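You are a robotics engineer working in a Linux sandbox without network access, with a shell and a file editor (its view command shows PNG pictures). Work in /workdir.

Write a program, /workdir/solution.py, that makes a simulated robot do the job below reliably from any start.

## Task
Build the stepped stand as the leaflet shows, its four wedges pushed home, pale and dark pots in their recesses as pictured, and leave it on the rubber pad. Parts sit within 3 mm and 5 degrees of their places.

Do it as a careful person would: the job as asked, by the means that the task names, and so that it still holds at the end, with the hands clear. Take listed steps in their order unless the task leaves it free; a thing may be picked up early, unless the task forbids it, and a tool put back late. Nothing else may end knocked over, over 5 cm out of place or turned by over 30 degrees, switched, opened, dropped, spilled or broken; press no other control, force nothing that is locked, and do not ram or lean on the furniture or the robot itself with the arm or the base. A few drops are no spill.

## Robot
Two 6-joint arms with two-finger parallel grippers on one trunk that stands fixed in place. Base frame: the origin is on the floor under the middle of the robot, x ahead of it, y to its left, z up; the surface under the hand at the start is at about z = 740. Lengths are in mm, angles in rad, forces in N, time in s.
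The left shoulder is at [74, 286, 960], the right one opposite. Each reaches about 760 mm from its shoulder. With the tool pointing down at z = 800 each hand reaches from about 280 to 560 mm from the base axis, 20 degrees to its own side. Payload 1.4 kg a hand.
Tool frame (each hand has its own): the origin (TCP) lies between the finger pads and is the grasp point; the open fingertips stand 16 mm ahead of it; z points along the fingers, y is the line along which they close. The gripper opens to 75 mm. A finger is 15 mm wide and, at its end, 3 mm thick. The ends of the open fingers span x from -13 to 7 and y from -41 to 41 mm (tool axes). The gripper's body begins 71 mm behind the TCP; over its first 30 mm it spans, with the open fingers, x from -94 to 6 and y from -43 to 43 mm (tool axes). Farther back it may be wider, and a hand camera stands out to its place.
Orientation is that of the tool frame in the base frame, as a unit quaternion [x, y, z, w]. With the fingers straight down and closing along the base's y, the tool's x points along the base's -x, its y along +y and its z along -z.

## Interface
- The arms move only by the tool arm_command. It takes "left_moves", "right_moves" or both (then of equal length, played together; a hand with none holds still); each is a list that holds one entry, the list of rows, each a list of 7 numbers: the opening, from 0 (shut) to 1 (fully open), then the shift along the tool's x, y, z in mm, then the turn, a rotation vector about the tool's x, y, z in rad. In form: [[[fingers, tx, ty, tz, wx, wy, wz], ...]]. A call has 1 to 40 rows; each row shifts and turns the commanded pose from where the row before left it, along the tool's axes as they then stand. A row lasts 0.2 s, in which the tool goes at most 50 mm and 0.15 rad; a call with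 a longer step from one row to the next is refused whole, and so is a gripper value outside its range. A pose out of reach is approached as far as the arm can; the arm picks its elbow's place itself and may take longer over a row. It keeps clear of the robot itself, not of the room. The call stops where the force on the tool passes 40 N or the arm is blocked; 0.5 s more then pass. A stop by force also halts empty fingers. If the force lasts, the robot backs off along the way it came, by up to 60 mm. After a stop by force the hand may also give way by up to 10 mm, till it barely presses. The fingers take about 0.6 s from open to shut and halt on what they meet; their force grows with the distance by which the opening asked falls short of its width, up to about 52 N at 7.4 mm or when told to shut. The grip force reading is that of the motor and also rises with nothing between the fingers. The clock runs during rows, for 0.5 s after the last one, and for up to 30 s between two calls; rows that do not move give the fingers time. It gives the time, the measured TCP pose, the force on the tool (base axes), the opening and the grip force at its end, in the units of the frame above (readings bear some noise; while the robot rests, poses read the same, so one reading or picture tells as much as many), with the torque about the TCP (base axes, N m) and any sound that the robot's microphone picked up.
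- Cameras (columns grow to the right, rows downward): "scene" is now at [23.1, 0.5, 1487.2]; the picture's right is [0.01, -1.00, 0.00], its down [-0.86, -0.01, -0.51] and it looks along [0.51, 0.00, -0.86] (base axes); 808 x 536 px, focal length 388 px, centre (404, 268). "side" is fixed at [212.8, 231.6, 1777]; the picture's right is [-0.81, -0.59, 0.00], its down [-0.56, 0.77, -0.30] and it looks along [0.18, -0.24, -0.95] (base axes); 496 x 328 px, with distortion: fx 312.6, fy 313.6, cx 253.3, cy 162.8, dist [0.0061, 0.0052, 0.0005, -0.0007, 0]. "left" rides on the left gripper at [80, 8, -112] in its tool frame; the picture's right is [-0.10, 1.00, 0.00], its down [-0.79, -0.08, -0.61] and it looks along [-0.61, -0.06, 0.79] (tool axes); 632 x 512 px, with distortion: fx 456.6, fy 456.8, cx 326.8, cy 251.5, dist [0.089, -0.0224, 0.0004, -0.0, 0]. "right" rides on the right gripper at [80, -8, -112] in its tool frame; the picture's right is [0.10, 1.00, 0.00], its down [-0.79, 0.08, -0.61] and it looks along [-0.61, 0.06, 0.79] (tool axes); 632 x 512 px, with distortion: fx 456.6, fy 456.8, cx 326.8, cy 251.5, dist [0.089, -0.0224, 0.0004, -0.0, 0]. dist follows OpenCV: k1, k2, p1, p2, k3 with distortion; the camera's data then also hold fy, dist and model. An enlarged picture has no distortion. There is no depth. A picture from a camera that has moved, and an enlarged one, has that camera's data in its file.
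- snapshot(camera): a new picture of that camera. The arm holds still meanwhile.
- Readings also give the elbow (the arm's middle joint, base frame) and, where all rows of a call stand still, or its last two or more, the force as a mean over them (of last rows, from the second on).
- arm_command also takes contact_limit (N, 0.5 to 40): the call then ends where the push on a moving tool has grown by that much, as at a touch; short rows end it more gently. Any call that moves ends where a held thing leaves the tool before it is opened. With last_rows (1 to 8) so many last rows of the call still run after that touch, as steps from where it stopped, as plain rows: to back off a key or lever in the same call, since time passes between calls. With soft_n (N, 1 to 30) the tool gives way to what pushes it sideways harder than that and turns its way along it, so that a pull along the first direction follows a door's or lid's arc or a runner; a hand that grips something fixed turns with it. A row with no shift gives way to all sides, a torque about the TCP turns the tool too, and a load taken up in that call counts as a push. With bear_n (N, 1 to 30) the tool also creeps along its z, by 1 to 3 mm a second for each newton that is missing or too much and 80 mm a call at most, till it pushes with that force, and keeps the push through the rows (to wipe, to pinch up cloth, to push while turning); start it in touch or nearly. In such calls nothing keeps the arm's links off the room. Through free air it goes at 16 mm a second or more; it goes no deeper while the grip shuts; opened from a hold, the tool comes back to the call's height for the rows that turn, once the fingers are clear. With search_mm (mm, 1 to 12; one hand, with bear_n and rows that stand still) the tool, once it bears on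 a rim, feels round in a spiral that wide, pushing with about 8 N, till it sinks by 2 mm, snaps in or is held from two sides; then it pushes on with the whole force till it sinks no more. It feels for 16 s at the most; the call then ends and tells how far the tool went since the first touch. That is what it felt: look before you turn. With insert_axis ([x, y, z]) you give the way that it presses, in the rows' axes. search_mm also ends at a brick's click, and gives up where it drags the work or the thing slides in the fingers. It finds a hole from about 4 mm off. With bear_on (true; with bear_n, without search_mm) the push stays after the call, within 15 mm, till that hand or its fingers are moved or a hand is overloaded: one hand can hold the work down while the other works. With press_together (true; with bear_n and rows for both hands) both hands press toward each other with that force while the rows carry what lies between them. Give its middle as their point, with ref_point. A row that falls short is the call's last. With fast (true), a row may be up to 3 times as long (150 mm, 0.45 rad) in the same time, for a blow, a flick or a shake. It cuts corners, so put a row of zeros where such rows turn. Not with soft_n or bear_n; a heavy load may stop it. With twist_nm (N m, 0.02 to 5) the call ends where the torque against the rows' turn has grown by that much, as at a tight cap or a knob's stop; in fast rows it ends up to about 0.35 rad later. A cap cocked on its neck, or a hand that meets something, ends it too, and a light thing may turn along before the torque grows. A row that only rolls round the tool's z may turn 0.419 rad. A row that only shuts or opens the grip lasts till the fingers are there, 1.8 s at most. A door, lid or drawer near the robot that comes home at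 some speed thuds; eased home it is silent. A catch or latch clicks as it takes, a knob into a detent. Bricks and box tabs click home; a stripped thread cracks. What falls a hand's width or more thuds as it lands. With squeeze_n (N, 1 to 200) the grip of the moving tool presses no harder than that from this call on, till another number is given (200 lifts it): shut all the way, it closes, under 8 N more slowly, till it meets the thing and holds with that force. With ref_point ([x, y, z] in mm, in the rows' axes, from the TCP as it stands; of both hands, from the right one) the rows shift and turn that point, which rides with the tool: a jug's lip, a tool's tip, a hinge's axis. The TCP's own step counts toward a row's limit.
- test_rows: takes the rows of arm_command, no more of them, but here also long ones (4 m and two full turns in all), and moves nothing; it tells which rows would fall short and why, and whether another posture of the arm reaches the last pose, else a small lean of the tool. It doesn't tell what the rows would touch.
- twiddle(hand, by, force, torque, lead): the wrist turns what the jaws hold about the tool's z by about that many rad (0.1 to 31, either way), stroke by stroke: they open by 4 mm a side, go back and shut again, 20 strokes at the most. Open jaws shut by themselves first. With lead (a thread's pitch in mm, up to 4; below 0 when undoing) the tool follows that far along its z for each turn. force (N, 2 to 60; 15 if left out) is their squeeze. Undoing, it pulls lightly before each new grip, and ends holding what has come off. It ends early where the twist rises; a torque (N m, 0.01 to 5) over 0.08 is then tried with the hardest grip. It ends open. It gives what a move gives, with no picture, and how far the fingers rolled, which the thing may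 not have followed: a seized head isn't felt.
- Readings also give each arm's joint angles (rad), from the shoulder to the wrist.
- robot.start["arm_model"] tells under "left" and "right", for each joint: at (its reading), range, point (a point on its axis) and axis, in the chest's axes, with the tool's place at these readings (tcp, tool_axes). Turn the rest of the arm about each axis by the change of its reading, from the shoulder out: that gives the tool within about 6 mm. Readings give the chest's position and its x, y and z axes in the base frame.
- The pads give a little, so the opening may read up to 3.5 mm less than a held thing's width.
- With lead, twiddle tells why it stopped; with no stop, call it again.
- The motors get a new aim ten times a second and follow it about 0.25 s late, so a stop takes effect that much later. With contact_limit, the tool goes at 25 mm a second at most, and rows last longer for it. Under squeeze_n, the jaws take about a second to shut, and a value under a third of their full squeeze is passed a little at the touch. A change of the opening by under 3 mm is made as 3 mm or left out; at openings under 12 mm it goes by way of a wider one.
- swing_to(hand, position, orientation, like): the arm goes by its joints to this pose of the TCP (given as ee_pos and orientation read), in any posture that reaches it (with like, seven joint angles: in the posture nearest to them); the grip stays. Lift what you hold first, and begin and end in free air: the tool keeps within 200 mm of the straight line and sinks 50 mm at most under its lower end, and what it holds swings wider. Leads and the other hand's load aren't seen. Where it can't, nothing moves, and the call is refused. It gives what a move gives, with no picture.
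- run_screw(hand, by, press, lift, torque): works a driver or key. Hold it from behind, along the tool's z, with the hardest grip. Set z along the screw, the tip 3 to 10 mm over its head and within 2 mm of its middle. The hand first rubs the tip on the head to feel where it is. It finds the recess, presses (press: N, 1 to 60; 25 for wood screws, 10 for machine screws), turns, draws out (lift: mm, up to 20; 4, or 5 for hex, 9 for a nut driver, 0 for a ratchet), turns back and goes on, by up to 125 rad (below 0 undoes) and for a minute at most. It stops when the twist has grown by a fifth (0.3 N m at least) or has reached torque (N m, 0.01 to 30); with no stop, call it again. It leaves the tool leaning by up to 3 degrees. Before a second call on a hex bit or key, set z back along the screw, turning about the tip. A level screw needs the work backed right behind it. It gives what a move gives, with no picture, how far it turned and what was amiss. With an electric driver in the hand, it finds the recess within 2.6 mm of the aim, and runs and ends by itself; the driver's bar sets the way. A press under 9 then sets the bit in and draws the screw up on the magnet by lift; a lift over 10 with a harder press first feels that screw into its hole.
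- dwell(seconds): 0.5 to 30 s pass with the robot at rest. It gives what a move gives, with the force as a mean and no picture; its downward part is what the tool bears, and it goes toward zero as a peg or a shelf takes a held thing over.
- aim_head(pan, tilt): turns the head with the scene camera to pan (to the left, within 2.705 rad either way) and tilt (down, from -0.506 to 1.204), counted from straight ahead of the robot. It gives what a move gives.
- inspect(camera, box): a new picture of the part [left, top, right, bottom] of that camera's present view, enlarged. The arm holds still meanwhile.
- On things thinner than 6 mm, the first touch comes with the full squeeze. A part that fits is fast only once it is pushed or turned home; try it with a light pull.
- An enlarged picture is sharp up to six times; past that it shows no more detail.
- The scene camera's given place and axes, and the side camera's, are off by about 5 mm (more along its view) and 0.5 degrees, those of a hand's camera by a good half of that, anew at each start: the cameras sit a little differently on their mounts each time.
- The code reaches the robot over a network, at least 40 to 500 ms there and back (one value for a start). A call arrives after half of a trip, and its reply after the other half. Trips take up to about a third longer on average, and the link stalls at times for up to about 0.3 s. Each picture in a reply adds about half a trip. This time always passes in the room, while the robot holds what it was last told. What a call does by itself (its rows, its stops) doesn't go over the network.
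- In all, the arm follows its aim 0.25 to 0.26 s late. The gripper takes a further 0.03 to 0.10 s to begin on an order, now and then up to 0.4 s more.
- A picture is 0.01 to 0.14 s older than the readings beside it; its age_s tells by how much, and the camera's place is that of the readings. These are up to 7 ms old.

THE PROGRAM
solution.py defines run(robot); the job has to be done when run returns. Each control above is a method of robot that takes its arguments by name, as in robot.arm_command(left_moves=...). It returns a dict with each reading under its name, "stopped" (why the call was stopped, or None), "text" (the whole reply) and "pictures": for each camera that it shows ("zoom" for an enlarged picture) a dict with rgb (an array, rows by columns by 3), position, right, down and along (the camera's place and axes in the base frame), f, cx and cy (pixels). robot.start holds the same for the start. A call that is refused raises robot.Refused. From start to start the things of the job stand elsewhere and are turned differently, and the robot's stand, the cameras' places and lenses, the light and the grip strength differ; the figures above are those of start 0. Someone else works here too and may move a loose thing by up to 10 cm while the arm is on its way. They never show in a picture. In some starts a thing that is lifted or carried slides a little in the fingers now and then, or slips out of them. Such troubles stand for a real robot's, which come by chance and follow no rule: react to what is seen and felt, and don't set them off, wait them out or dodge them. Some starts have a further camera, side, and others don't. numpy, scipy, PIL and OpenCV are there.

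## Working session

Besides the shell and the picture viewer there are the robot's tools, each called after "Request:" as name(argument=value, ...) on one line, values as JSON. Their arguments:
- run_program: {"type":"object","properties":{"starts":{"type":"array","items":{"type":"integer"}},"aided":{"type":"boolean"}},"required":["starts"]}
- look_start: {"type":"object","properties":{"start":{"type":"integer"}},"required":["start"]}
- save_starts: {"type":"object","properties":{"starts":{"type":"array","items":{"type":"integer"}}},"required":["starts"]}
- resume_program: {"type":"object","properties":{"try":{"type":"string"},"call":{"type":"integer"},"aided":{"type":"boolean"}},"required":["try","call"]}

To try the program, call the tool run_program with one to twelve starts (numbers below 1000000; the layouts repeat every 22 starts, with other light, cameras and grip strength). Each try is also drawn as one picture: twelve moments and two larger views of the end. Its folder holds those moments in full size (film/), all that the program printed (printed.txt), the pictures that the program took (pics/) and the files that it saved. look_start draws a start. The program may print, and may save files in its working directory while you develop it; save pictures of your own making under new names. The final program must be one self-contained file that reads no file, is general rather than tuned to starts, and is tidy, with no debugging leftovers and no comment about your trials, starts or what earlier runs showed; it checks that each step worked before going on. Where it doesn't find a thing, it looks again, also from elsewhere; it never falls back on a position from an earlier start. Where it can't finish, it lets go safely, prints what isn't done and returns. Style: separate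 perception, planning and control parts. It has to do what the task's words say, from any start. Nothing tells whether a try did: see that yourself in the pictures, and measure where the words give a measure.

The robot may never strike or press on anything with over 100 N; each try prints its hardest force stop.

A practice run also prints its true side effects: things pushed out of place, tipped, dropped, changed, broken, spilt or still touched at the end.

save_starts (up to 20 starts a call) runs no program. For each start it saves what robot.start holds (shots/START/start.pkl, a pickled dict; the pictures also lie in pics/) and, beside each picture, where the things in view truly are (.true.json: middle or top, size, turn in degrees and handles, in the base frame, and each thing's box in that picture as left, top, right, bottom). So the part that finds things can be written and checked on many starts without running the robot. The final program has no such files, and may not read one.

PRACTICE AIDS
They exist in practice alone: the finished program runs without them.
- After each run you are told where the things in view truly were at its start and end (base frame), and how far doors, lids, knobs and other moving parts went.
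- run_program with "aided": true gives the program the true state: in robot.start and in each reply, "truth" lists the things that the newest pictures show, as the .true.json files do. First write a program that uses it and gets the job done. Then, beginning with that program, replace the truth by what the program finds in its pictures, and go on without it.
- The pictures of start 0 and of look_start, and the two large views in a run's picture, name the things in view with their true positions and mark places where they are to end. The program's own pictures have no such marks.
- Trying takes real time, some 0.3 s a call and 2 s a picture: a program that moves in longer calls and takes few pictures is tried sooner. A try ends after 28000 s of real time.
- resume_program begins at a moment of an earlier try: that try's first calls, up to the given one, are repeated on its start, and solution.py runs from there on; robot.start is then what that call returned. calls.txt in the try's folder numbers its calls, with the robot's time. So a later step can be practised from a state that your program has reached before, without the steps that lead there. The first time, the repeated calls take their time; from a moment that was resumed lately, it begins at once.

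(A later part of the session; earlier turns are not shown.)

```bash
cd /workdir && cat tools/notes.sh tools/span.sh && cat exp/debug.py | head -150
```

```text
#!/bin/bash
# notes.sh RUN [pattern] [width] [from step pattern]: the notes of a run's log (RUN = 037 or 037_start3)
case $1 in *start*) D=/workdir/runs/$1;; *) D=$(ls -d /workdir/runs/$1_start*);; esac
for d in $D; do echo "== $(basename $d)"; sed -n "/${4:-.}/,\$p" $d/log.txt | grep -E "${2:-NOTE|STATE|chose|Error|Trouble|File}" | sed 's/\[[0-9.]*, -[234][0-9.]*, 765.0\] yaw [^;]*;//g; s/NOTE //; s/  */ /g; s/\[ /[/g; s/np.int64//g; s/\.0,/,/g; s/\.0\]/]/g' | cut -c1-${3:-150}; done 2>&1 | head -${N:-70}
#!/bin/bash
# span.sh RUN_startN FROM TO [width] [exclude]: the log between two calls (only the fits that were taken)
awk -v a=$2 -v b=$3 '{split(substr($1,2),n," "); c=n[1]+0} c>=a && c<=b { if ($3=="fit") {f[$4]=$0; if ($0 !~ /\| hand/) print} else if ($3=="took") {if (f[$5] ~ /\| hand/) print f[$5], $4} else print }' /workdir/runs/$1/log.txt | grep -vE "${5:-> (route|choose)}" | sed 's/  */ /g; s/\[ /[/g; s/\[[0-9.]*, -\?[0-9.]*, [0-9.]*\] yaw.*//; s/ [0-9]*s\]/]/; s/ [0-9.]*s / /; s/NOTE //; s/\([0-9]\)\. /\1 /g; s/\([0-9]\)\.\]/\1]/g' | cut -c1-${4:-140} | head -${N:-60}


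# ======== development harness ========
import time, traceback, pickle
np.set_printoptions(precision=1, suppress=True, linewidth=200)
_log = open("log.txt", "w"); _n = dict(call=0, fit=0, t=0.0)
def LOG(*a):
    _log.write("[%d %.0fs] " % (_n["call"], _n["t"]) + " ".join(("%.2f" % v if isinstance(v, float) else str(v)) for v in a) + "\n"); _log.flush()
def P6(T): return "%s %s" % (T[:3, 3], np.degrees(rotvec(T)))
Job.note = Hands.note = Frame.note = Scout.note = Porter.note = lambda self, *a: LOG("NOTE", *a)
_moves, _aims, _truths = [], {}, []
_goal = {}
_play = Arm.play
def play(self, poses, *a):
    _goal[self.side] = poses[-1]
    return _play(self, poses, *a)
Arm.play = play
_send = Arm._send
def send(self, aims, **k):
    _aims[self.side] = [self.kin.inverse(T) for T in aims]
    return _send(self, aims, **k)
Arm._send = send
_replies = open("replies.pkl", "wb")
def _record(name, r):
    r = {k: v for k, v in r.items() if k != "truth"}
    r["pictures"] = {k: {a: b for a, b in p.items() if a != "rgb"} for k, p in r.get("pictures", {}).items()}
    pickle.dump((_n["call"], name, r), _replies); _replies.flush()
_call = Rig.call
def call(self, name, **kw):
    r = _call(self, name, **kw); _n["call"] += 1; _n["t"] = r["t"]; _record(name, r)
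    extra = [l for l in r["text"].split("\n") if l and not l.startswith(("t:", "left_", "right_", "chest", "head", "left joints", "right joints"))]
    if name == "arm_command":
        for a in self.arms:
            if a.side + "_moves" in kw:
                _moves.append(dict(side=a.side, q=a.q, held=a.held and a.held.name, aims=_aims.get(a.side), n=_n["call"], F=a.force, goal=a.side in _goal and a.posture(_goal[a.side]), lead=a.lead, sense=a.sense, miss=a.side in _goal and gap(a.tool.T, _goal[a.side])[0]))
                LOG(" ", a.side[0], len(kw[a.side + "_moves"][0]), "at", a.tool.T[:3, 3], "miss", (gap(a.tool.T, _goal[a.side])[0] if a.side in _goal else ""), "F", a.force, "o", a.opening, *extra)
    else: LOG(name, *extra)
    return r
Rig.call = call
_pic = Rig.picture
def picture(self, camera, box=None):
    _n["call"] += 1
    r = self.robot.snapshot(camera=camera) if box is None else self.robot.inspect(camera=camera, box=box)
    _record(camera, r); _n["truth"] = r.get("truth"); _truths.append((_n["call"], _n["t"], camera, _n["truth"], {a.side: (a.tool.T, a.held and a.held.name) for a in self.arms}))
    return next(iter(r["pictures"].values()))
def TRUE(word):
    t = _n.get("truth") or []
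    t = t.get("things", t) if isinstance(t, dict) else t
    return " ".join("%s yaw %s tilt %s z %s;" % (x.get("centre"), x.get("yaw"), x.get("tilt"), x.get("foot_top_z")) for x in t if word in x["name"]) if isinstance(t, list) else str(t)[:300]
Rig.picture = picture
def _draw(fit, view):
    im = np.clip(255 * (view.rgb[..., ::-1] / 255.) ** (1 / 1.3), 0, 255).astype(np.uint8).copy(); k = 0
    for t in fit.traces:
        v = fit.votes[k:k + len(t)]; k += len(t)
        if t.view is not view: continue
        for p, s in zip(view.project(t.body.at(t.local))[0], v):
            c = (0, 255, 0) if s > 0.5 else (0, 255, 255) if s > 0.2 else (0, 0, 255)
            cv2.circle(im, tuple(int(x) for x in np.rint(p * 16)), 14, c, -1, cv2.LINE_AA, 4)
    return im
_solve = Fit.solve
def solve(self):
    t0 = time.process_time(); _solve(self); _n["fit"] += 1; self.number = _n["fit"]
    LOG("  fit %d %.1fs" % (_n["fit"], time.process_time() - t0), " ".join("%d/%.2f" % self.support(view=v) for v in self.views[:3]), "|",
        "; ".join("%s %d/%.2f d%s %s" % (b.name, *self.support(b), d[:3], np.degrees(d[3:])) for b, d in list(zip(self.free, self.state.reshape(-1, 6)))[:4]))
    if len(self.views) <= 3 and self.traces:
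        for i, v in enumerate(self.views): cv2.imwrite("f%03d_%d.jpg" % (_n["fit"], i), _draw(self, v), [cv2.IMWRITE_JPEG_QUALITY, 88])
    return self
Fit.solve = solve
_SAVE = ('attempt',)
def _trace(cls, name):
    f = getattr(cls, name)
    def g(self, *a, **k):
        t0 = time.process_time()
        LOG(">", name, *[getattr(v, "name", getattr(v, "side", "")) for v in a])
        if cls is Job and name in _SAVE:
            save_state(self, "state_%d.pkl" % _n["call"]); LOG("STATE", a[0].__name__, *a[1:], "step", self.done)
        r = f(self, *a, **k)
        if name == "choose": LOG("  chose", r and (r.point, "lean %.0f" % np.degrees(np.arccos(-r.T[2, 2])), "merit %.1f" % r.merit), "%.1fs" % (time.process_time() - t0))
        if name == "route": LOG("  route", [np.round(T[:3, 3]).tolist() for T in r], "%.1fs" % (time.process_time() - t0))
        return r
    g.__name__ = name; setattr(cls, name, g)
_names_of = lambda c: [n for n, f in vars(c).items() if callable(f) and n not in ("note", "__init__", "steps", "room_at", "run", "choose_at")]
def _job_run(self):
    steps = self.steps()
    for self.done, (_, *step) in enumerate(steps):
        try: self.attempt(*step)
        except Exception as trouble:
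            LOG('\n'.join(l for l in traceback.format_exc().split('\n') if l.strip(' ~^') and ' in g' not in l and 'f(self, *a' not in l))
            return self.give_up(trouble, [name for name, *_ in steps[self.done:]])
    print("The stand is built.")
Job.run = _job_run
for _c, _names in ((Job, _names_of(Job)), (Scout, _names_of(Scout)), (Porter, _names_of(Porter)), (Frame, ("watch", "measure_tenons")), (Hands, ("choose", "take", "let_go")), (Planner, ("route",))):
    for _m in _names: _trace(_c, _m)
_Job_init = Job.__init__
def _init(self, robot):
    _Job_init(self, robot); _n["job"] = self
Job.__init__ = _init
_run = run
def run(robot):
    try: _run(robot)
    except BaseException:
        LOG('\n'.join(l for l in traceback.format_exc().split('\n') if l.strip(' ~^') and ' in g' not in l and 'f(self, *a' not in l)); print(_n["call"], "step", _n["job"].done, traceback.format_exc().strip().split('\n')[-1][-120:])
    save_state(_n["job"], "state_%d.pkl" % _n["call"]); _n["job"].rig.picture("scene")
    for b in _n["job"].world.things(): LOG("END", b.name, P6(b.T))
    pickle.dump(_moves, open("moves.pkl", "wb")); pickle.dump(_truths, open("truths.pkl", "wb"))
    LOG("cpu %.0f" % time.process_time())
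_wary = Eyes.wary_fit
def wary(self, *a):
    r = _wary(self, *a); LOG("  took", "calm" if r.number < _n["fit"] else "WIDE", r.number); return r
Eyes.wary_fit = wary
_looks = []
_learn = Calibration.learn
def learn(self, seen, doubt):
    _looks.append(dict(n=_n["call"], side="left" if self.kin.base[1] > 0 else "right", q=self.q, read=self.read, seen=seen, doubt=doubt, prior=self.true_pose(), before=self.tool_doubt(), play=self.play,
                       F=[a.force for a in _n["job"].rig.arms if a.calibration is self][0], held=[a.held and a.held.name for a in _n["job"].rig.arms if a.calibration is self][0]))
    pickle.dump(_looks, open("looks.pkl", "wb"))
    return _learn(self, seen, doubt)
Calibration.learn = learn
def STEPS(job, a, b):
    for job.done, s in list(enumerate(job.steps()))[a:b]: job.attempt(*s[1:])
```

```bash
cd /workdir && cat src/f_eyes.py src/f_frame.py
```

```text
# ---------------------------------------------------------------- perception: the room as the cameras show it

class Trouble(Exception):
    """A step did not work out."""


ON_TABLE = spread((2.5, 2.5, 0.02), (0.02, 0.02, 2.0))
FIXED = spread(0.05, 0.01)


def fallen(T):
    return T[2, 2] < 0.7


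def lying(shape):
    """The poses of a pot or a wedge that lies on a side on the plane z = 0, with its top towards +x."""
    turns = [rot(Y * math.radians(83.8))] if shape is POT else \
        [rot(Y * math.pi / 2) @ rot(Z * math.pi / 2), rot(Y * math.radians(90 - WEDGE_TAPER))]
    return [pose(-Z * (shape.solids @ R[2]).min(), R) for R in turns]


def resting_poses(shape, level=TABLE_Z):
    """How a part may rest on a level, and the turns about the vertical that tell those poses apart."""
    upright, half = pose(Z * (level - shape.low[2])), 180 // len(shape.symmetries)
    if shape in (POT, WEDGE):
        return [(upright, range(-half, half, 5))] + [(shifted(T, Z * level), range(-180, 180, 5)) for T in lying(shape)]
    return [(upright, range(-half, half, 2))]


def resting_doubt(shape, T):
    """How well the pose of a part that rests on a level surface is known at first sight. A wedge's foot isn't flat."""
    if fallen(T):
        return along(spread((2.5, 2.5, 0.7), (1, 1, 3)), T)
    return ON_TABLE + (shape is WEDGE) * spread(0.2, (0.3, 3.5, 1))


def camera_pose(picture):
    u, _, vt = np.linalg.svd(np.array([picture["right"], picture["down"], picture["along"]], float).T)
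    return pose(picture["position"], u @ vt)


def corners_of(bodies):
    return np.vstack([b.at(b.shape.corners) for b in bodies])


def bedded(shape, T, beds):
    """A pose on the table, raised and tilted as far as the flat bodies under it demand."""
    points, middle = apply(T, shape.outline), apply(T, shape.middle)
    eye = middle + 1e5 * Z
    short = eye[2] - first_hits(eye, points, beds)[0] - points[:, 2]
    if short.max() < 1:
        return T
    levers = np.c_[(points - middle)[:, :2], np.ones(len(points))]
    a, b, rise = linprog(Z, -levers, -np.maximum(short, TABLE_Z - points[:, 2]), bounds=[(-0.15, 0.15)] * 2 + [(0, None)]).x
    return shifted(turned(T, np.array([b, -a, 0]), middle), Z * rise)


class World:
    """The bodies that have been seen, and the fences round what is only to be kept clear of."""

    def __init__(self):
        self.fixtures, self.parts, self.placed, self.fences = [], [], [], []
        self.pad = None
        self.trunk = Body("trunk", Shape([block((-80, 150), (-405, 405), (600, 893))]), np.eye(4))

    def things(self):
        return self.fixtures + self.parts

    def of(self, shape):
        return [b for b in self.things() if b.shape is shape]

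    def loose(self, *shapes):
        return [b for shape in shapes for b in self.of(shape) if b not in self.placed]

    def around(self, low, high):
        """A rectangle given from the pad's middle."""
        return self.pad.T[:2, 3] + low, self.pad.T[:2, 3] + high

    def flat_parts(self):
        return [b for b in self.parts if corners_of([b])[:, 2].max() < TABLE_Z + 15]

    def set_pad(self, T):
        self.pad = Body("pad", PAD, T, doubt=FIXED)
        self.fixtures = [self.pad, Body("table", TABLE, np.eye(4), self.pad)]
        self.fences = [Body("fence", Shape([solid]), np.eye(4), self.pad) for solid in (
            block((-400, 520), (-480, -443), (-40, 700)), block((510, 550), (-450, 700), (-40, 700)),
            block((-170, 520), (395, 560), (-40, 40)), block((-170, 520), (550, 700), (-40, 220)))]
        self.fences.append(self.trunk)


class Eyes:
    """Takes pictures, finds the parts in them and keeps their poses up to date."""

    def __init__(self, rig, world):
        self.rig, self.world = rig, world
        self.head = self.wide = None
        self.absent = []

    def face(self, point):
        """Turns the head to a place on the table."""
        self.rig.call("aim_head", pan=math.atan2(point[1], point[0]), tilt=1.04)
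        picture = self.rig.picture("scene")
        self.head = Body("head", None, camera_pose(picture), doubt=spread((5, 5, 8), 0.5))
        self.wide = View(picture, self.head)

    def scene_view(self, points):
        """The scene camera's picture, enlarged round some points."""
        pixels = self.wide.project(points)[0]
        low, high = pixels.min(0) - 4, pixels.max(0) + 4
        half = max(((high - low) / self.wide.size).max(), 1 / 6) * self.wide.size / 2
        half = np.minimum(half, self.wide.size / 2)
        middle = np.clip((low + high) / 2, half, self.wide.size - half)
        return View(self.rig.picture("scene", [int(v) for v in (*(middle - half), *(middle + half))]), self.head)

    def hand_view(self, arm):
        return View(self.rig.picture(arm.side), arm.camera)

    def tiles(self, low, high):
        """Enlarged views that cover a rectangle of the table."""
        xs, ys = (np.linspace(a, b, 1 + math.ceil((b - a) / size)) for a, b, size in zip(low, high, (300, 400)))
        return [self.scene_view(block(x, y, (TABLE_Z, TABLE_Z + 60))) for x in zip(xs, xs[1:]) for y in zip(ys, ys[1:])]

    def fit(self, views, seen, free):
        room = self.world.things() + [b for b in seen if b not in self.world.things() and b.shape.tint != DARK]
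        fingers = [f for arm in self.rig.arms for f in arm.fingers]
        screens = [b for arm in self.rig.arms for b in arm.links + [arm.tool]] + [self.world.trunk]
        return Fit(views, seen, free, room + fingers, screens).solve()

    def wary_fit(self, views, seen, free):
        """A fit that takes the bodies to be undisturbed, but for those that the pictures show clearly better elsewhere
        and, with them, the first."""
        doubts = [b.doubt for b in free]

        def trial(disturbed):
            for body, doubt, share in zip(free, doubts, disturbed):
                body.doubt = doubt + max(0.005, share) * body.surprise
            fit = self.fit(views, seen, free)
            fit.undo()
            for body, doubt in zip(free, doubts):
                body.doubt = doubt
            return fit

        best, wide = trial([0] * len(free)), trial([1] * len(free))
        before, after = (np.array([fit.support(body) for body in (None, *free)]) for fit in (best, wide))
        gains = (after - before)[:, 1] * (np.minimum(before, after)[:, 0] >= 10)
        if gains.max() > 0.12 and gains.sum() > 0.1:
            disturbed = [True, *(gains[2:] > 0.05)]
            best = wide if all(disturbed) else trial(disturbed)
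        best.redo()
        return best

    @staticmethod
    def confirms(fit, body, least=0.5, points=12, view=None):
        count, strength = fit.support(body, view)
        return count >= points and strength >= least

    @staticmethod
    def refutes(fit, body, faintest, points=40):
        count, strength = fit.support(body)
        return count >= points and strength < faintest

    def search(self, views, low, high, name, shape, rest, turns, count=1, least=0.65, beds=()):
        """Up to so many new bodies of one shape in a rectangle of the table; they may rest on the beds."""
        found, failures, others = [], 0, self.world.things() if shape in (*LOOSE, WEDGE) else self.world.parts
        if count <= 0:
            return found
        apart = max(15, 0.6 * np.ptp(apply(rest, shape.corners), axis=0)[:2].min())
        for score, T in Overhead(views, low, high).candidates(shape, rest, np.radians(turns), count + 14, apart):
            body = Body(name, shape, bedded(shape, T, beds), doubt=resting_doubt(shape, T))
            if len(found) == count or score < 0.25 or failures > 4:
                break
            if any(overlap(body, other) > (13 if shape is POT else 5) for other in others + found):
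                continue
            fit = self.fit(views, [body], [body])
            if self.confirms(fit, body, least, 25) and (shape is not WEDGE or self.dark_red(views, body)):
                fit.keep()
                found.append(body)
            else:
                failures += 1
        return found

    def calibrate_head(self, views):
        """Sets the scene camera's pose by the pad and the parts that lie or stand about it."""
        parts = self.world.parts
        for _ in range(2):
            self.head.doubt = spread((5, 5, 8), 0.5)
            for part in parts:
                part.doubt = ON_TABLE
            self.fit(views, [self.world.pad] + parts, [self.head] + parts).keep()

    def calibrate_hand(self, arm, pictures):
        """Sets a hand camera's pose by its own fingers, seen at several openings."""
        camera = Body("camera", None, arm.camera.local, doubt=arm.camera.doubt)
        for picture, opening in pictures:
            fingers = [Body("finger", shape, T) for shape, T in finger_poses(opening)]
            fit = Fit([View(picture, camera)], fingers, [camera], fingers).solve()
            if fit.support()[1] < 0.5:
                fit.undo()
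            else:
                fit.keep()
                camera.doubt = 2 * camera.doubt
        arm.camera.local = camera.local

    def look(self, arm, free=(), need=None, scene=None, expect=(), faintest=0.45):
        """Measures the hand and some bodies against all that the hand's camera sees, and the scene camera round the
        given points. Gives the fit if the bodies needed were seen and the expected ones not missed; if not, nothing is
        changed."""
        views = [self.hand_view(arm)] + ([] if scene is None else [self.scene_view(scene)])
        near = [b for b in self.world.things() if b.shape is not TABLE and b.shape is not LEAFLET
                and np.linalg.norm(b.at(b.shape.middle) - arm.tool.at(50 * Z)) < 310]
        arm.tool.doubt = arm.calibration.tool_doubt()
        fit = self.wary_fit(views, near, [arm.tool, *free])
        count, strength = fit.support(view=views[0])
        good = count >= 25 and strength >= min(0.5, faintest + 0.1) \
            and not any(self.refutes(fit, b, faintest) for b in expect) \
            and all(self.confirms(fit, b) for b in (free if need is None else need))
        self.absent = [b for b in near if b.shape in LOOSE and not b.parent and self.refutes(fit, b, 0.2)]
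        if good:
            fit.keep()
            seen = arm.tool.T
            arm.calibration.learn(seen, arm.tool.doubt)
        else:
            fit.undo()
        arm.refresh()
        return fit if good else None

    def check(self, bodies, least=0.5):
        """Measures some bodies with the scene camera alone; tells whether they were there."""
        fit = self.wary_fit([self.scene_view(corners_of(bodies))], bodies, bodies)
        good = all(self.confirms(fit, b, least, 25) for b in bodies)
        if good:
            fit.keep()
        else:
            fit.undo()
        return good

    def misses(self, view, body, faintest=0.5):
        """Whether a view has a clear sight of a body's place and doesn't show it there."""
        doubt, body.doubt = body.doubt, 0.5 * resting_doubt(body.shape, body.T)
        fit = self.fit([view], [body], [body])
        fit.undo()
        body.doubt = doubt
        return self.refutes(fit, body, faintest, 25)

    def colours(self, view, body):
        """The tones that a view has at some points of a body that nothing hides."""
        inside = np.random.default_rng(0).uniform(0.8 * body.shape.low, 0.8 * body.shape.high, (300, 3))
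        points, room = body.at(inside), [body] + self.world.things() + [b for arm in self.rig.arms for b in arm.bodies()]
        points = points[view.shows(points) & (first_hits(view.camera.T[:3, 3], points, room)[1] == 0)]
        return view.sample(view.tones, view.project(points)[0][None])[0] if len(points) else np.zeros((0, 3))

    def dark_red(self, views, body):
        tones, view = max(((self.colours(view, body), view) for view in views), key=lambda pair: len(pair[0]))
        light = np.percentile(view.tones.mean(2), 90)
        return len(tones) > 100 and np.median(tones @ WARMTH) > 0.24 and np.median(tones.mean(1)) < light - 0.5


class Frame:
    """The stand's boards and stretchers as the cameras measure them. Once they are joined, they ride on one base."""

    def __init__(self, world, eyes):
        self.world, self.eyes = world, eyes
        self.base = Body("stand", None, np.eye(4))
        self.boards, self.stretchers = [], []

    def parts(self):
        return self.boards + self.stretchers

    def closed(self):
        return any(board.parent is self.base for board in self.boards)

    def measure_tenons(self, arm, loose=0.15):
        """Finds the stretchers that hang in the first board; loose is how far they may have been raised, in degrees."""
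        (first, second), stretchers = self.boards, self.stretchers
        first.doubt, first.surprise = hinged(spread((0.3, 0.3, 0.1), (0.3, 0.05, 0.2)), -6 * Y), spread(1.5, 1)
        for part in stretchers:
            part.doubt = hinged(spread((0.2, 0.4, 0.05), (loose, 0.05, 0.2)), -Y * BOARD_Y)
            part.surprise = hinged(spread((0.6, 2, 0.1), (2 * loose, 0.1, 1.2)), -Y * BOARD_Y)
        free = [first, *stretchers] + [second] * (arm.held is second)
        if not self.eyes.look(arm, free, stretchers, corners_of(stretchers + [second])):
            raise Trouble("the stretchers can't be made out")

    def tenon_ends(self):
        return np.array([part.at((0, TENON_END, -6)) for part in self.stretchers])

    def slacken(self, amount=0.3):
        """Allows for the stand having been nudged, and for the play of its joints."""
        plays = [spread((1, 1, 0.01), (0.01, 0.01, 0.5))] + [spread((0.3, 1, 0.1), (0.5, 0.02, 0.5))] * 2 \
            + [spread((0.4, 1, 0.1), (0.02, 1, 0.3))] * 2
        for body, play in zip([self.base, *self.parts()], plays):
            body.doubt, body.surprise = amount ** 2 * play, 9 * play
        return [self.base, *self.parts()]

    def fit(self, view, start):
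        """Fits the frame to a view, beginning from its parts' due places at a pose; tells how clearly the boards show."""
        eyes, self.base.T = self.eyes, start
        for part, place in zip(self.parts(), FRAME_PLACES):
            part.parent, part.local = self.base, pose(place)
        rough = eyes.fit([view], self.parts(), self.slacken(2.0))
        for board in self.boards:
            if not eyes.confirms(rough, board, 0.65):
                board.doubt = hinged(spread((1, 3, 0.1), (2.2, 0.02, 2)), Z * MORTISE_Z)
                alone = eyes.fit([view], [board], [board])
                if not eyes.confirms(alone, board, rough.support(board)[1]):
                    alone.undo()
        fit = eyes.fit([view], self.parts(), self.slacken(0.5))
        fit.keep()
        self.note("watch", P6(self.base.T), *["%s %.2f" % (P6(part.local), fit.support(part)[1]) for part in self.boards])
        return [fit.support(board)[1] for board in self.boards]

    def watch(self):
        """Measures the frame afresh, searching the pad for it if need be, and then what lies across it."""
        eyes, starts = self.eyes, [self.base.T]
        view = eyes.scene_view(corners_of(self.parts()))
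        if min(self.fit(view, self.base.T)) < 0.55:
            low, high = self.world.around(-220, 220)
            view = eyes.scene_view(block(*zip(low, high), (PAD_Z, PAD_Z + 60)))
            likely = Overhead([view], low, high).candidates(FRAME, pose(Z * PAD_Z), np.radians(range(-40, 41, 2)), 6, 12)
            self.fit(view, max(starts + [T for _, T in likely], key=lambda T: sum(self.fit(view, T))))
            view = eyes.scene_view(corners_of(self.parts()))
            self.fit(view, self.base.T)
        across = [part for part in self.world.placed if part.shape in (SHELF, SIGN)]
        for part, x, z in zip(across, (*STEP_X, POST_X), (*STEP_Z, SLOT_Z - NOTCH_DEPTH)):
            part.T, part.doubt = self.bridge(x, z, (0, 0)), spread((0.6, 0.6, 0.1), (0.05, 0.2, 0.3))
        if across:
            eyes.fit([view], across, across).keep()

    def spans(self, xs, zs):
        """How much farther apart than is due the boards are at some of their points."""
        first, second = self.boards
        return apply(inv(first.T) @ second.T, [(x, 0, z) for x, z in np.broadcast(xs, zs)])[:, 1] - 2 * BOARD_Y

    def bridge(self, x, z, depths, side=0):
        """The pose of a part that lies across the boards, so far under the same point of each. It is true to the board on
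        one side, or midway."""
        ends = np.array([board.at((x, 0, z)) - Z * depth for board, depth in zip(self.boards, depths)])
        across = unit(ends[1] - ends[0])
        ahead = unit(np.cross(across, Z))
        spare = (ends[1] - ends[0]) / 2 - BOARD_Y * across
        return pose(ends.mean(0) + side * spare, np.array([ahead, across, np.cross(ahead, across)]).T)
```

```bash
cd /workdir && N=40 tools/span.sh 060_start99 0 46 170 "> (route|choose)|  l [0-9]|  r [0-9]"; ls runs/060_start99 | head -30
```

```text
[0] > attempt 
[0] STATE start_up step 0
[0] > start_up
[5] aim_head
[6] fit 1 154/0.85 | pad 154/0.85 d[-1.8 -0.5 -0 ] [-0 0 -0.4]
[13] fit 2 233/0.92 | camera 0/0.00 d[2.4 -0.2 -2 ] [0.2 -0.2 0.3]
[13] fit 3 231/0.86 | camera 0/0.00 d[-0.1 0.4 -0.1] [0.2 0 -0.1]
[13] fit 4 212/0.83 | camera 0/0.00 d[-0.4 0.1 0 ] [0.1 0.1 -0.1]
[21] fit 5 233/0.93 | camera 0/0.00 d[-4 4.2 -6.4] [0.1 0.1 0.1]
[21] fit 6 231/0.87 | camera 0/0.00 d[0 0.5 -0.1] [0.2 0 0.1]
[21] fit 7 212/0.84 | camera 0/0.00 d[0.5 0.2 0 ] [0.1 -0.2 0.2]
[23] aim_head
[25] fit 8 154/0.94 264/0.93 | head 0/0.00 d[1.4 9.8 -9.2] [0.5 -0.1 0 ]
[25] fit 9 154/0.94 264/0.93 | head 0/0.00 d[0.3 0.6 0.1] [0 -0 0]
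[25] > attempt 
[25] STATE survey step 1
[25] > survey
[25] > seek 
[25] > outlooks 
[31] fit 10 335/0.68 93/0.46 0/0.00 | board 577/0.64 d[0.1 -1.3 -0 ] [-0 0 -0.5]
[31] fit 11 330/0.57 327/0.56 0/0.00 | board 817/0.62 d[0.5 -0.2 0 ] [0 -0 -0.5]
[31] fit 12 0/0.00 105/0.77 254/0.86 | shelf 359/0.84 d[-0.5 -1 0 ] [0 -0 0.4]
[31] fit 13 0/0.00 140/0.78 293/0.86 | shelf 433/0.83 d[-0.5 -0.2 0 ] [0 -0 -0.4]
[31] fit 14 0/0.00 119/0.87 266/0.89 | shelf 451/0.90 d[-0.4 0.1 0 ] [0 -0 0.4]
[31] fit 15 0/0.00 167/0.89 247/0.86 | stretcher 848/0.86 d[-0.5 -0.4 0 ] [0 -0 -0.1]
[31] fit 16 0/0.00 0/0.00 0/0.00 | stretcher 387/0.88 d[0.4 -0.1 0 ] [0 -0 0.8]
[31] fit 17 182/0.91 0/0.00 0/0.00 | pot 182/0.91 d[-0.2 -0.7 -0 ] [0 -0 0.2]
[31] fit 18 197/0.89 0/0.00 0/0.00 | pot 197/0.89 d[-0.3 -0.7 0 ] [0 0 -1.5]
[31] fit 19 170/0.90 0/0.00 0/0.00 | pot 170/0.90 d[-0.2 -0.1 -0 ] [-0 -0 0.4]
[31] fit 20 27/0.94 17/0.93 0/0.00 | pot 369/0.88 d[-0.2 -0.7 0 ] [0 -0 0]
[31] fit 21 188/0.91 0/0.00 0/0.00 | pot 228/0.90 d[0.3 -0.8 -0 ] [0 -0 -1.8]
[31] fit 22 0/0.00 0/0.00 0/0.00 | pot 169/0.88 d[1.1 -0.3 0 ] [-0 -0 0.9]
[31] fit 23 1488/0.78 1122/0.74 1115/0.87 | head 0/0.00 d[0.5 -3.1 0.8] [-0.2 -0 0 ]; board 577/0.64 d[0.6 0.1 -0 ] [-0 0 0]; board 814/0.63 d[0.6 0.1 0 ] [-0 0 0]; shelf
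[31] fit 24 1488/0.78 1122/0.74 1115/0.87 | head 0/0.00 d[0 -0.3 0 ] [-0 -0 -0]; board 577/0.64 d[0.1 -0 -0 ] [-0 0 -0]; board 814/0.63 d[0.1 -0 0 ] [-0 0 0]; shelf 359/0
[31] fit 25 757/0.82 510/0.81 0/0.00 | rack 402/0.82 d[0.8 -0 -0 ] [-0 0 0.1]; board 678/0.83 d[-0 -0 0] [-0 0 -0]; board 493/0.78 d[-0 -0 -0] [-0 0 -0]
[31] > find_sign 
[31] fit 26 0/0.00 63/0.88 0/0.00 | rib 152/0.88 d[0.4 0 0 ] [-0 -0 -0.4]
[31] fit 27 0/0.00 0/0.00 0/0.00 | rib 152/0.43 d[8.4 -0.8 0 ] [0 -0 0.1]
[31] fit 28 0/0.00 0/0.00 0/0.00 | rib 141/0.38 d[-3.4 0.7 -0 ] [0 0 -0.1]
[31] fit 29 0/0.00 0/0.00 0/0.00 | rib 159/0.20 d[-1.5 1.3 -0 ] [-0 0 1.9]
calls.txt
f001_0.jpg
f002_0.jpg
f003_0.jpg
f004_0.jpg
f005_0.jpg
f006_0.jpg
f007_0.jpg
f008_0.jpg
f008_1.jpg
f009_0.jpg
f009_1.jpg
f034_0.jpg
f035_0.jpg
f036_0.jpg
f037_0.jpg
f044_0.jpg
f045_0.jpg
f048_0.jpg
f049_0.jpg
f052_0.jpg
f053_0.jpg
f056_0.jpg
f057_0.jpg
film
film.png
log.txt
looks.pkl
moves.pkl
pics
```

```bash
cd /workdir && cat src/c_shapes.py | sed -n 1,217p
```

```text
# ---------------------------------------------------------------- the kit and the robot as solids

FACES = np.array([(0, 3, 2, 1), (4, 5, 6, 7), (0, 1, 5, 4), (1, 2, 6, 5), (2, 3, 7, 6), (3, 0, 4, 7)])
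RIDGES = [(i, (i + 1) % 4) for i in range(4)] + [(4 + i, 4 + (i + 1) % 4) for i in range(4)] \
    + [(i, i + 4) for i in range(4)]
RED_WOOD, WOOD, GREY, DARK, GREEN, DEEP_GREEN = 2, 1, 0, -0.01, -1, -2


def prism(quad, axis, low, high):
    """A four-cornered outline drawn out along an axis."""
    return np.array([np.insert(np.asarray(c, float), axis, level) for level in (low, high) for c in quad])


def block(x, y, z):
    return prism([(x[0], y[0]), (x[1], y[0]), (x[1], y[1]), (x[0], y[1])], 2, *z)


def loft(*levels):
    """Solids between rectangles (x range, y range, z) stacked along z."""
    rings = [block(x, y, (z, z))[:4] for x, y, z in levels]
    return [np.vstack(pair) for pair in zip(rings, rings[1:])]


def mirrored(solids, axis):
    flip = np.where(np.arange(3) == axis, -1.0, 1.0)
    return list(solids) + [s * flip for s in solids]


def planes_of(solids):
    quads = solids[:, FACES]
    normals = np.cross(quads[:, :, 2] - quads[:, :, 0], quads[:, :, 3] - quads[:, :, 1])
    normals /= np.linalg.norm(normals, axis=-1, keepdims=True)
    middles = quads.mean(2)
    normals *= np.sign(((middles - solids.mean(1)[:, None]) * normals).sum(-1))[..., None]
    return normals, (normals * middles).sum(-1)


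class Shape:
    """A union of convex six-sided solids."""

    def __init__(self, solids, tint=WOOD, spacing=4.0, hull=None, folds=1):
        self.solids = np.array(solids, float)
        self.symmetries = [pose(R=rot(Z * 2 * math.pi * k / folds)) for k in range(folds)]
        self.normals, self.offsets = planes_of(self.solids)
        self.tint, self.spacing = tint, spacing
        corners = self.solids.reshape(-1, 3)
        self.low, self.high = corners.min(0), corners.max(0)
        self.middle = (self.low + self.high) / 2
        self.corners = block(*zip(self.low, self.high))
        self.hull = hull or self

    def heft(self):
        """The weight in N, if it is of light wood, and where that acts."""
        volumes = np.array([ConvexHull(solid).volume for solid in self.solids])
        return 5e-6 * volumes.sum(), volumes @ self.solids.mean(1) / volumes.sum()

    def distance(self, points):
        """A lower bound of the distance from the shape; below 0 inside."""
        heights = points @ self.normals.reshape(-1, 3).T - self.offsets.ravel()
        return heights.reshape(len(points), -1, 6).max(2).min(1)

    def pierce(self, origin, rays):
        """How far along each ray it first meets the shape, and the normal there."""
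        slope = (rays @ self.normals.reshape(-1, 3).T).reshape(len(rays), -1, 6)
        slope = np.where(np.abs(slope) < 1e-9, 1e-9, slope)
        t = (self.offsets - self.normals @ origin) / slope
        entries = np.where(slope < 0, t, -np.inf)
        entry, leave = entries.max(2), np.where(slope > 0, t, np.inf).min(2)
        entry = np.where((entry <= leave) & (entry > 0), entry, np.inf)
        rows, solid = np.arange(len(rays)), entry.argmin(1)
        return entry[rows, solid], self.normals[solid, entries[rows, solid].argmax(1)]

    def _ridge_points(self, spacing, ends):
        points, tangents = [], []
        for solid in self.solids:
            for i, j in RIDGES:
                run = solid[j] - solid[i]
                n = max(1, round(np.linalg.norm(run) / spacing))
                s = np.linspace(0, 1, n + 1) if ends else (np.arange(n) + 0.5) / n
                points.append(solid[i] + s[:, None] * run)
                tangents.append(np.tile(unit(run), (len(s), 1)))
        return np.vstack(points), np.vstack(tangents)

    def edges(self):
        """Points on the creases of the surface, with the creases' directions."""
        points, tangents = self._ridge_points(self.spacing, ends=False)
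        u = np.cross(tangents, (0.37, 0.59, 0.72))
        u /= np.linalg.norm(u, axis=1, keepdims=True)
        v = np.cross(tangents, u)
        inside = np.mean([self.distance(points + 0.1 * (math.cos(a) * u + math.sin(a) * v)) < 1e-6
                          for a in np.linspace(0, 2 * math.pi, 24, endpoint=False)], axis=0)
        crease = np.flatnonzero((np.abs(inside - 0.5) > 0.1) & (inside < 0.9))
        _, first = np.unique(np.round(points[crease], 1), axis=0, return_index=True)
        return points[crease[first]], tangents[crease[first]]

    def outline(self):
        """Points along all ridges, for clearance tests."""
        points, _ = self._ridge_points(9.0, ends=True)
        _, first = np.unique(np.round(points / 3), axis=0, return_index=True)
        return points[first]


TABLE_Z, PAD_Z = 740.0, 744.0
BOARD_Y = 86.0
STEP_X, STEP_Z = (-74.5, -12.5, 49.5), (58.0, 90.0, 122.0)
MORTISE_X, MORTISE_Z = (-64.5, 59.5), 28.0
POST_X, SLOT_Z = 93.0, 183.0
TENON_END, TENON, DROOP = 124.0, 44.0, 5.7
RECESS_Y, RECESS_Z = 40.0, 6.0
NOTCH_DEPTH = 10.0
PALE_SIDE = (1, -1, 1)    # the leaflet has the pale pot on the left (1) or the right, from the lowest shelf up
WEDGE_TAPER, WEDGE_HOME, SLOT_END = 5.7, 18.5, 107.7


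def board_shape():
    def slab(x, z):
        return block(x, (-6, 6), z)

    a, b = MORTISE_X
    low, high = MORTISE_Z - 7, MORTISE_Z + 7.3
    solids = [slab((-105.5, 105.5), (0, low)), slab((-105.5, 105.5), (high, STEP_Z[0]))]
    solids += [slab(x, (low, high)) for x in ((-105.5, a - 10.8), (a + 10.8, b - 10.8), (b + 10.8, 105.5))]
    solids += [slab((STEP_X[i] - 31, 105.5), STEP_Z[i - 1:i + 1]) for i in (1, 2)]
    for x, z in zip(STEP_X, STEP_Z):
        solids += loft(*(((x - half, x + half), (-6, 6), z + up) for half, up in ((10, 0), (10, 8), (8, 10))))
    solids += [slab((80.5, 105.5), (STEP_Z[2], SLOT_Z))]
    prong = loft(*(((half, 12.5), (-6, 6), z) for half, z in ((3.8, SLOT_Z), (3.8, 202), (5.2, 205))))
    solids += [s + (POST_X, 0, 0) for s in mirrored(prong, 0)]
    return Shape(solids)


def stretcher_shape():
    z = (-6, 6)
    end = [block((-10, 10), (80, 91), z), block((-10, 10), (SLOT_END, 121), z),
           prism([(-10, 121), (10, 121), (7, TENON_END), (-7, TENON_END)], 2, *z)]
    end += mirrored([block((4.2, 10), (91, SLOT_END), z)], 0)
    return Shape([block((-16, 16), (-80, 80), z)] + mirrored(end, 1), spacing=3.0, folds=2)


def shelf_shape():
    x, z = (-29, 29), (0, 10)
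    half = [block(x, (60, BOARD_Y - 6.8), z), block(x, (BOARD_Y + 6.8, 108), z), block((-20, 20), (20, 60), (0, RECESS_Z))]
    half += mirrored([block((20, 29), (20, 60), z), block((10.8, 29), (BOARD_Y - 6.8, BOARD_Y + 6.8), z)], 0)
    return Shape([block(x, (-20, 20), z)] + mirrored(half, 1), folds=2)


def sign_shape():
    x, z = (-3, 3), (0, NOTCH_DEPTH)
    return Shape([block(x, (-108, 108), (NOTCH_DEPTH, 45.3)), block(x, (7 - BOARD_Y, BOARD_Y - 7), z)]
                 + mirrored([block(x, (BOARD_Y + 7, 108), z)], 1), DEEP_GREEN)


def pot_shape():
    def half(z):
        return 18 + 6 * z / 55

    def panel(low, high):
        """A piece of one wall between two levels (y range, z)."""
        return loft(*(((half(z) - 4, half(z)), y, z) for y, z in (low, high)))

    rim = 50.0
    wall = panel(((-half(0), half(0)), 0), ((-half(rim), half(rim)), rim))
    wall += mirrored(panel(((half(rim) - 10, half(rim)), rim), ((half(55) - 4, half(55)), 55)), 1)
    solids = [s @ rot(Z * k * math.pi / 2).T for k in range(4) for s in wall]
    solids.append(block((-17, 17), (-17, 17), (0, 4)))
    return Shape(solids, spacing=3.0, hull=Shape(loft(*(((-half(z), half(z)),) * 2 + (z,) for z in (0, 55)))), folds=4)


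BOARD, STRETCHER, SHELF, SIGN, POT = board_shape(), stretcher_shape(), shelf_shape(), sign_shape(), pot_shape()
WEDGE = Shape(loft(((-6, 6), (-3.5, 3.5), 0), ((-10, 10), (-3.5, 3.5), 40)), RED_WOOD, 1.5, folds=2)
LOOSE = STRETCHER, SHELF, POT
FRAME_PLACES = [-Y * BOARD_Y, Y * BOARD_Y] + [(x, 0, MORTISE_Z - 1) for x in MORTISE_X]
FRAME = Shape(np.vstack([shape.solids + place for shape, place in zip([BOARD] * 2 + [STRETCHER] * 2, FRAME_PLACES)]))
PAD = Shape([block((-125, 125), (-135, 135), (-4, 0))], GREY, spacing=5.0)
TABLE = Shape([block((-170, 520), (-450, 1200), (-40, -4))], GREEN)
RACK = Shape([block((-80, 80.5), y, (0, z))
              for y, z in (((-44, 44), 5), ((-44, -32.8), 20), ((-19.2, 19.2), 20), ((32.8, 44), 20))])
WEDGE_HOLDER = Shape([block((-18, 18), (-66, 66), (0, 18))])
SIGN_RIB = Shape([block((-16, -3.8), (-50, 50), (0, 16.7))])
SIGN_HOLDER = Shape([block((-16, 16), (-50, 50), (0, 5))] + mirrored(SIGN_RIB.solids, 0))
LEAFLET = Shape([prism([(0, 0), (3, 0), (146, 268), (143, 268)], 1, -210, 210)], GREY, spacing=8.0)


def finger_shape(side):
    levels = ((-7.2, 2.4, 16), (-9.9, 3.2, 13), (-18.2, 4.8, 4), (-24.5, 6.3, -6), (-31.3, 10, -18), (-47.3, 19.4, -40),
              (-97, 30, -59), (-97, 30, -70))
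    shape = Shape(np.array(loft(*(((back, 5), (0.48, outer), z) for back, outer, z in levels))) * (1, side, 1), DARK, 1.0)
    points, tangents = shape.edges
    shape.edges = points[points[:, 2] > -30], tangents[points[:, 2] > -30]
    return shape


def palm_shape(side):
    """The gripper's body with its motor and the camera on its stalk."""
    lens = block((-12, 12), (-12, 12), (-32, 2)) @ rot(Y * -0.655).T + (80, 8 * side, -112)
    return Shape([block((-97, 6), (-45, 45), (-92, -60)), block((-75, -13), (-31, 31), (-200, -92)),
                  block((-13, 80), (-14, 14), (-134, -118)), lens], GREY)


def link_solids(kinematics):
    """The upper arm, the forearm and the wrist link, each with its pose in the model's posture."""
    joints = [*kinematics.points[1:4], apply(kinematics.home, kinematics.wrist_in_tool)]
    widths = (((-36, 36), (-36, 36), 42), ((-95, 36), (-40, 36), 39), ((-72, 36), (-72, 32), 36))
    solids = []
    for a, b, (near, far, half) in zip(joints, joints[1:], widths):
        side, along = kinematics.axes[1], unit(b - a)
        shape = Shape(loft((near, (-half, half), -36), (far, (2 - half, half - 2), np.linalg.norm(b - a) + 33)), GREY)
        solids.append((shape, pose(a, np.array([np.cross(side, along), side, along]).T)))
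    return solids


FINGERS, STROKE = (finger_shape(1), finger_shape(-1)), 75.0
```

```bash
cd /workdir && cat src/d_vision.py
```

```text
# ---------------------------------------------------------------- perception: fitting solids to pictures

WARMTH = np.array([1, -0.7, -0.3], np.float32)


def spread(shift, turn):
    """Covariance of a pose from standard deviations in mm and degrees along its own axes."""
    return np.diag(np.concatenate([np.broadcast_to(shift, 3), np.radians(np.broadcast_to(turn, 3))]).astype(float) ** 2)


def along(doubt, T):
    """A covariance that is given along the outer axes, along those of a pose."""
    back = block_diag(*[T[:3, :3].T] * 2)
    return back @ doubt @ back.T


def hinged(doubt, point):
    """The same covariance with its turns taken about a point of the body."""
    lever = np.block([[np.eye(3), skew(point)], [np.zeros((3, 3)), np.eye(3)]])
    return lever @ doubt @ lever.T


class Body:
    """A rigid thing. Its pose is held relative to what carries it. Two covariances along its own axes tell how well
    that pose is known (doubt) and how far it goes off if the thing is disturbed (surprise)."""

    def __init__(self, name, shape, local, parent=None, doubt=None):
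        self.name, self.shape, self.local, self.parent = name, shape, local, parent
        self.doubt = spread(0.1, 0.02) if doubt is None else doubt
        self.surprise = np.zeros((6, 6))

    @property
    def T(self):
        return self.local if self.parent is None else self.parent.T @ self.local

    @T.setter
    def T(self, T):
        self.local = T if self.parent is None else inv(self.parent.T) @ T

    def attach(self, parent):
        T, self.parent = self.T, parent
        self.T = T

    def chain(self):
        return [self] + (self.parent.chain() if self.parent else [])

    def at(self, point):
        return apply(self.T, point)


class View:
    """One picture with its lens; the camera is a body."""

    def __init__(self, picture, camera):
        self.camera = camera
        self.rgb = np.asarray(picture["rgb"])
        self.size = np.array(self.rgb.shape[1::-1])
        self.focal = np.array([picture["f"], picture.get("fy", picture["f"])], float)
        self.centre = np.array([picture["cx"], picture["cy"]], float) - 0.5
        self.dist = np.array(picture.get("dist", np.zeros(5)), float)
        self.tones = np.log(cv2.GaussianBlur(self.rgb.astype(np.float32), (0, 0), 0.9) + 12)

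    def project(self, points):
        """Pixels of points in the room, and their depths."""
        q = apply(inv(self.camera.T), points)
        depth = np.maximum(q[..., 2], 1e-3)
        x, y = np.clip(q[..., 0] / depth, -2, 2), np.clip(q[..., 1] / depth, -2, 2)
        k1, k2, p1, p2, k3 = self.dist
        r2 = np.minimum(x * x + y * y, 1.5)
        gain = 1 + r2 * (k1 + r2 * (k2 + r2 * k3))
        bent = np.stack([x * gain + 2 * p1 * x * y + p2 * (r2 + 2 * x * x),
                         y * gain + 2 * p2 * x * y + p1 * (r2 + 2 * y * y)], -1)
        return bent * self.focal + self.centre, q[..., 2]

    def shows(self, points, margin=4):
        pixels, depth = self.project(points)
        return (depth > 20) & (pixels > margin).all(-1) & (pixels < self.size - 1 - margin).all(-1)

    def sample(self, image, pixels):
        pixels = pixels.astype(np.float32)
        return cv2.remap(image, pixels[..., 0], pixels[..., 1], cv2.INTER_LINEAR, borderMode=cv2.BORDER_REPLICATE)


def first_hits(origin, targets, bodies):
    """For rays through the targets: the distance to the first body met, its index and the normal there."""
    rays = targets - origin
    rays /= np.linalg.norm(rays, axis=1, keepdims=True)
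    nearest, which, normals = np.full(len(rays), np.inf), np.full(len(rays), -1), np.zeros_like(rays)
    for index, body in enumerate(bodies):
        T, shape = body.T, body.shape
        start, local = apply(inv(T), origin), rays @ T[:3, :3]
        with np.errstate(divide="ignore", invalid="ignore"):
            a, b = (shape.low - start) / local, (shape.high - start) / local
        entry, leave = np.minimum(a, b).max(1), np.maximum(a, b).min(1)
        near = np.flatnonzero((entry <= leave) & (leave > 0) & (entry < nearest))
        if len(near):
            t, n = shape.pierce(start, local[near])
            closer = t < nearest[near]
            near = near[closer]
            nearest[near], which[near], normals[near] = t[closer], index, n[closer] @ T[:3, :3].T
    return nearest, which, normals


class Trace:
    """The creases of one body that one view should show, and the edges that the picture has across them."""

    def __init__(self, view, body, room, screens):
        self.view, self.body = view, body
        local, tangents = body.shape.edges
        T, eye = body.T, view.camera.T[:3, 3]
        points, tangents = apply(T, local), tangents @ T[:3, :3].T
        keep = np.flatnonzero(view.shows(points, margin=6))
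        if len(keep):
            reach = np.linalg.norm(points[keep] - eye, axis=1)
            keep = keep[first_hits(eye, points[keep], room + screens)[0] > reach - 0.5]
        points, tangents = points[keep], tangents[keep]
        sight = points - eye
        reach = np.linalg.norm(sight, axis=1, keepdims=True)
        across = np.cross(sight / reach, tangents)
        lie = np.linalg.norm(across, axis=1, keepdims=True)
        pixel = across / np.maximum(lie, 1e-6) * reach / view.focal[0]
        good = lie[:, 0] > 0.15
        self.warmer = self.brighter = self.telling = np.zeros(0)
        if len(keep):
            sides = [first_hits(eye, points + k * pixel, room) for k in (-2.8, -0.3, 0.3, 2.8)]
            for (_, b0, n0), (_, b1, n1) in (sides[:2], sides[2:]):
                good &= (b0 == b1) & (np.linalg.norm(n0 - n1, axis=1) < 0.3)
            (_, b0, n0), (_, b1, n1) = sides[1:3]
            tints = np.array([b.shape.tint for b in room] + [np.nan])
            contrast = np.nan_to_num(np.sign(tints[b1] - tints[b0]))
            self.warmer = contrast * (np.minimum(tints[b0], tints[b1]) < WOOD)
            self.telling = np.where(contrast == 0, 0.3, 1.0)
            rise = n1[:, 2] - n0[:, 2]
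            self.brighter = np.where((tints[b0] == tints[b1]) & (np.abs(rise) > 0.5), np.sign(rise), 0)
            if body.shape.tint == DARK:
                self.brighter = np.where(tints[b0] == DARK, 1, 0) - (tints[b1] == DARK)
                good &= self.brighter != 0
            good &= (tints[b0] != tints[b1]) | (np.linalg.norm(n0 - n1, axis=1) > 0.4)
        self.local = local[keep][good]
        self.warmer, self.brighter, self.telling = self.warmer[good], self.brighter[good], self.telling[good]
        points, tangents, pixel = points[good], tangents[good], pixel[good]
        self.start = view.project(points)[0]
        along = view.project(points + 0.1 * tangents)[0] - self.start
        self.along = along / np.linalg.norm(along, axis=1, keepdims=True)
        self.normal = self.along[:, ::-1] * (1, -1)
        self.normal *= np.sign(((view.project(points + pixel)[0] - self.start) * self.normal).sum(1))[:, None]

    def __len__(self):
        return len(self.local)

    def linearise(self, free):
        """Each point's present offset along its normal, and how that changes with the free bodies' poses."""
        points = self.body.at(self.local)
        pixels = self.view.project(points)[0]
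        pull = np.stack([((self.view.project(points + 0.05 * e)[0] - pixels) * self.normal).sum(1)
                         for e in np.eye(3)], 1) / 0.05
        J = np.zeros((len(points), 6 * len(free)))
        for i, body in enumerate(free):
            sign = (body in self.body.chain()) - (body in self.view.camera.chain())
            if sign:
                T = body.T
                J[:, 6 * i:6 * i + 6] = sign * np.hstack([pull @ T[:3, :3], np.cross(points - T[:3, 3], pull) @ T[:3, :3]])
        return ((pixels - self.start) * self.normal).sum(1), J

    def scan(self, radius):
        """Edge strength (0 to 1) along each normal, kept at its peaks only, and the peaks' exact places."""
        steps = np.arange(-radius - 2, radius + 3)
        line = self.start[:, None] + steps[None, :, None] * self.normal[:, None]
        tones = np.mean([self.view.sample(self.view.tones, line + k * self.along[:, None]) for k in (-2, 0, 2)], 0)
        slope = (tones[:, 2:] - tones[:, :-2]) / 2
        light, warmth = slope.mean(2), slope @ WARMTH
        size = np.sqrt(light ** 2 + 4 * warmth ** 2)
        before, here, after = size[:, :-2], size[:, 1:-1], size[:, 2:]
        peak = (here >= before) & (here > after)
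        place = steps[2:-2] + np.where(peak, 0.5 * (before - after) / np.minimum(before - 2 * here + after, -1e-9), 0)
        wrong = (warmth[:, 1:-1] * self.warmer[:, None] < -0.002) | (light[:, 1:-1] * self.brighter[:, None] < 0)
        strength = here ** 2 / (here ** 2 + 0.03 ** 2)
        return np.where(peak, strength * np.where(wrong, 0.25, 1.0), 0), place


class Fit:
    """Moves the free bodies, within their doubts, until the creases of the seen ones lie on the pictures' edges."""

    def __init__(self, views, seen, free, room, screens=()):
        self.views, self.seen, self.free = views, seen, free
        self.room, self.screens = list(room), list(screens)
        self.origins = [b.local.copy() for b in free]
        self.prior = block_diag(*(b.doubt for b in free))
        self.state = np.zeros(6 * len(free))
        self.posterior = self.prior
        self.traces = []

    def _set(self, state):
        self.state = state
        for body, origin, d in zip(self.free, self.origins, state.reshape(-1, 6)):
            body.local = origin @ pose(d[:3], rot(d[3:]))

    def _gather(self, radius=None):
        traces = (Trace(v, b, self.room, self.screens) for v in self.views for b in self.seen)
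        self.traces = [t for t in traces if len(t) >= 4]
        if not self.traces:
            return False
        self.J = np.vstack([t.linearise(self.free)[1] for t in self.traces])
        self.unsure = np.sqrt(((self.J @ self.prior) * self.J).sum(1))
        self.radius = radius or int(np.clip(3 * np.percentile(self.unsure, 90) + 4, 6, 90))
        self.strength, self.place = (np.vstack(a) for a in zip(*(t.scan(self.radius) for t in self.traces)))
        self.share = np.concatenate([np.full(len(t), min(1.0, math.sqrt(40 / len(t)))) for t in self.traces])
        return True

    def _match(self, offset, width):
        """The best edge near each point: how far off it is and how much it counts."""
        miss = self.place - offset[:, None]
        vote = self.strength * np.exp(-0.5 * (miss / width) ** 2)
        rows, best = np.arange(len(miss)), vote.argmax(1)
        return miss[rows, best], vote[rows, best]

    def _descend(self, step, widths):
        stiffness = np.linalg.inv(self.prior)
        for width in widths:
            miss, vote = self._match(self.J @ step, width)
            weighted = self.J.T * (vote * self.share / max(0.8, 0.7 * width) ** 2)
            posterior = np.linalg.inv(weighted @ self.J + stiffness)
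            step = step + posterior @ (weighted @ miss - stiffness @ (self.state + step))
        total = self.state + step
        score = self._match(self.J @ step, 1.2)[1] @ self.share - 0.5 * total @ stiffness @ total
        return score, step, posterior

    def _guesses(self, count):
        """The most promising of many random poses drawn from the prior."""
        rng = np.random.default_rng(0)
        rows = rng.permutation(len(self.J))[:400]
        J, root = self.J[rows], np.linalg.cholesky(self.prior)
        scale = max(1.5, 0.22 * np.median(self.unsure))
        draws = rng.standard_normal((count, len(root))) * rng.uniform(0.5, 1.4, (count, 1))
        for shrink in (1.0, 0.5):
            width = max(1.5, scale * shrink)
            span = np.arange(-self.radius, self.radius + 1)
            soft = np.max([np.roll(self.strength[rows], k, 1) * math.exp(-0.5 * (k / width) ** 2)
                           for k in range(-int(2 * width), int(2 * width) + 1)], 0)
            soft -= soft.mean(1, keepdims=True)
            columns = np.rint(draws @ (J @ root).T).astype(int) + self.radius
            gain = soft[np.arange(len(rows)), np.clip(columns, 0, len(span) - 1)] * ((columns >= 0) & (columns < len(span)))
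            order = np.argsort(0.5 * (draws ** 2).sum(1) - gain @ self.share[rows])
            best = draws[order[:12]]
            draws = np.vstack([best, np.repeat(best, count // 24, 0)
                               + 0.22 * rng.standard_normal((count // 24 * 12, len(root)))])
        return best[:8] @ root.T, width

    def solve(self):
        if not self._gather():
            return self
        starts, width = [np.zeros_like(self.state)], 2.0
        if np.percentile(self.unsure, 80) > 2:
            guesses, width = self._guesses(3000)
            starts += list(guesses)
        widths = list(np.geomspace(1.5 * width, 1.2, 7))
        self._set(self.state + max((self._descend(s, widths) for s in starts), key=lambda r: r[0])[1])
        for widths in ((2.0, 1.6, 1.3, 1.0, 1.0), (1.2, 1.0, 0.9, 0.9)):
            if self._gather(radius=6):
                _, step, self.posterior = self._descend(np.zeros_like(self.state), widths)
                self._set(self.state + step)
                self.votes = self._match(self.J @ step, 1.2)[1]
        return self

    def support(self, body=None, view=None):
        """How many crease points were in sight, and their mean edge strength; those between like colours count less."""
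        weights = [(body in [None] + t.body.chain() and view in (None, t.view)) * t.telling for t in self.traces]
        weights = np.concatenate(weights + [[]])
        count = np.count_nonzero(weights)
        return count, float(self.votes @ weights / weights.sum()) if count else 0.0

    def keep(self):
        for i, body in enumerate(self.free):
            body.doubt = self.posterior[6 * i:6 * i + 6, 6 * i:6 * i + 6] + spread(0.03, 0.01)

    def undo(self):
        self.found = self.state
        self._set(np.zeros_like(self.state))

    def redo(self):
        self._set(self.found)
```

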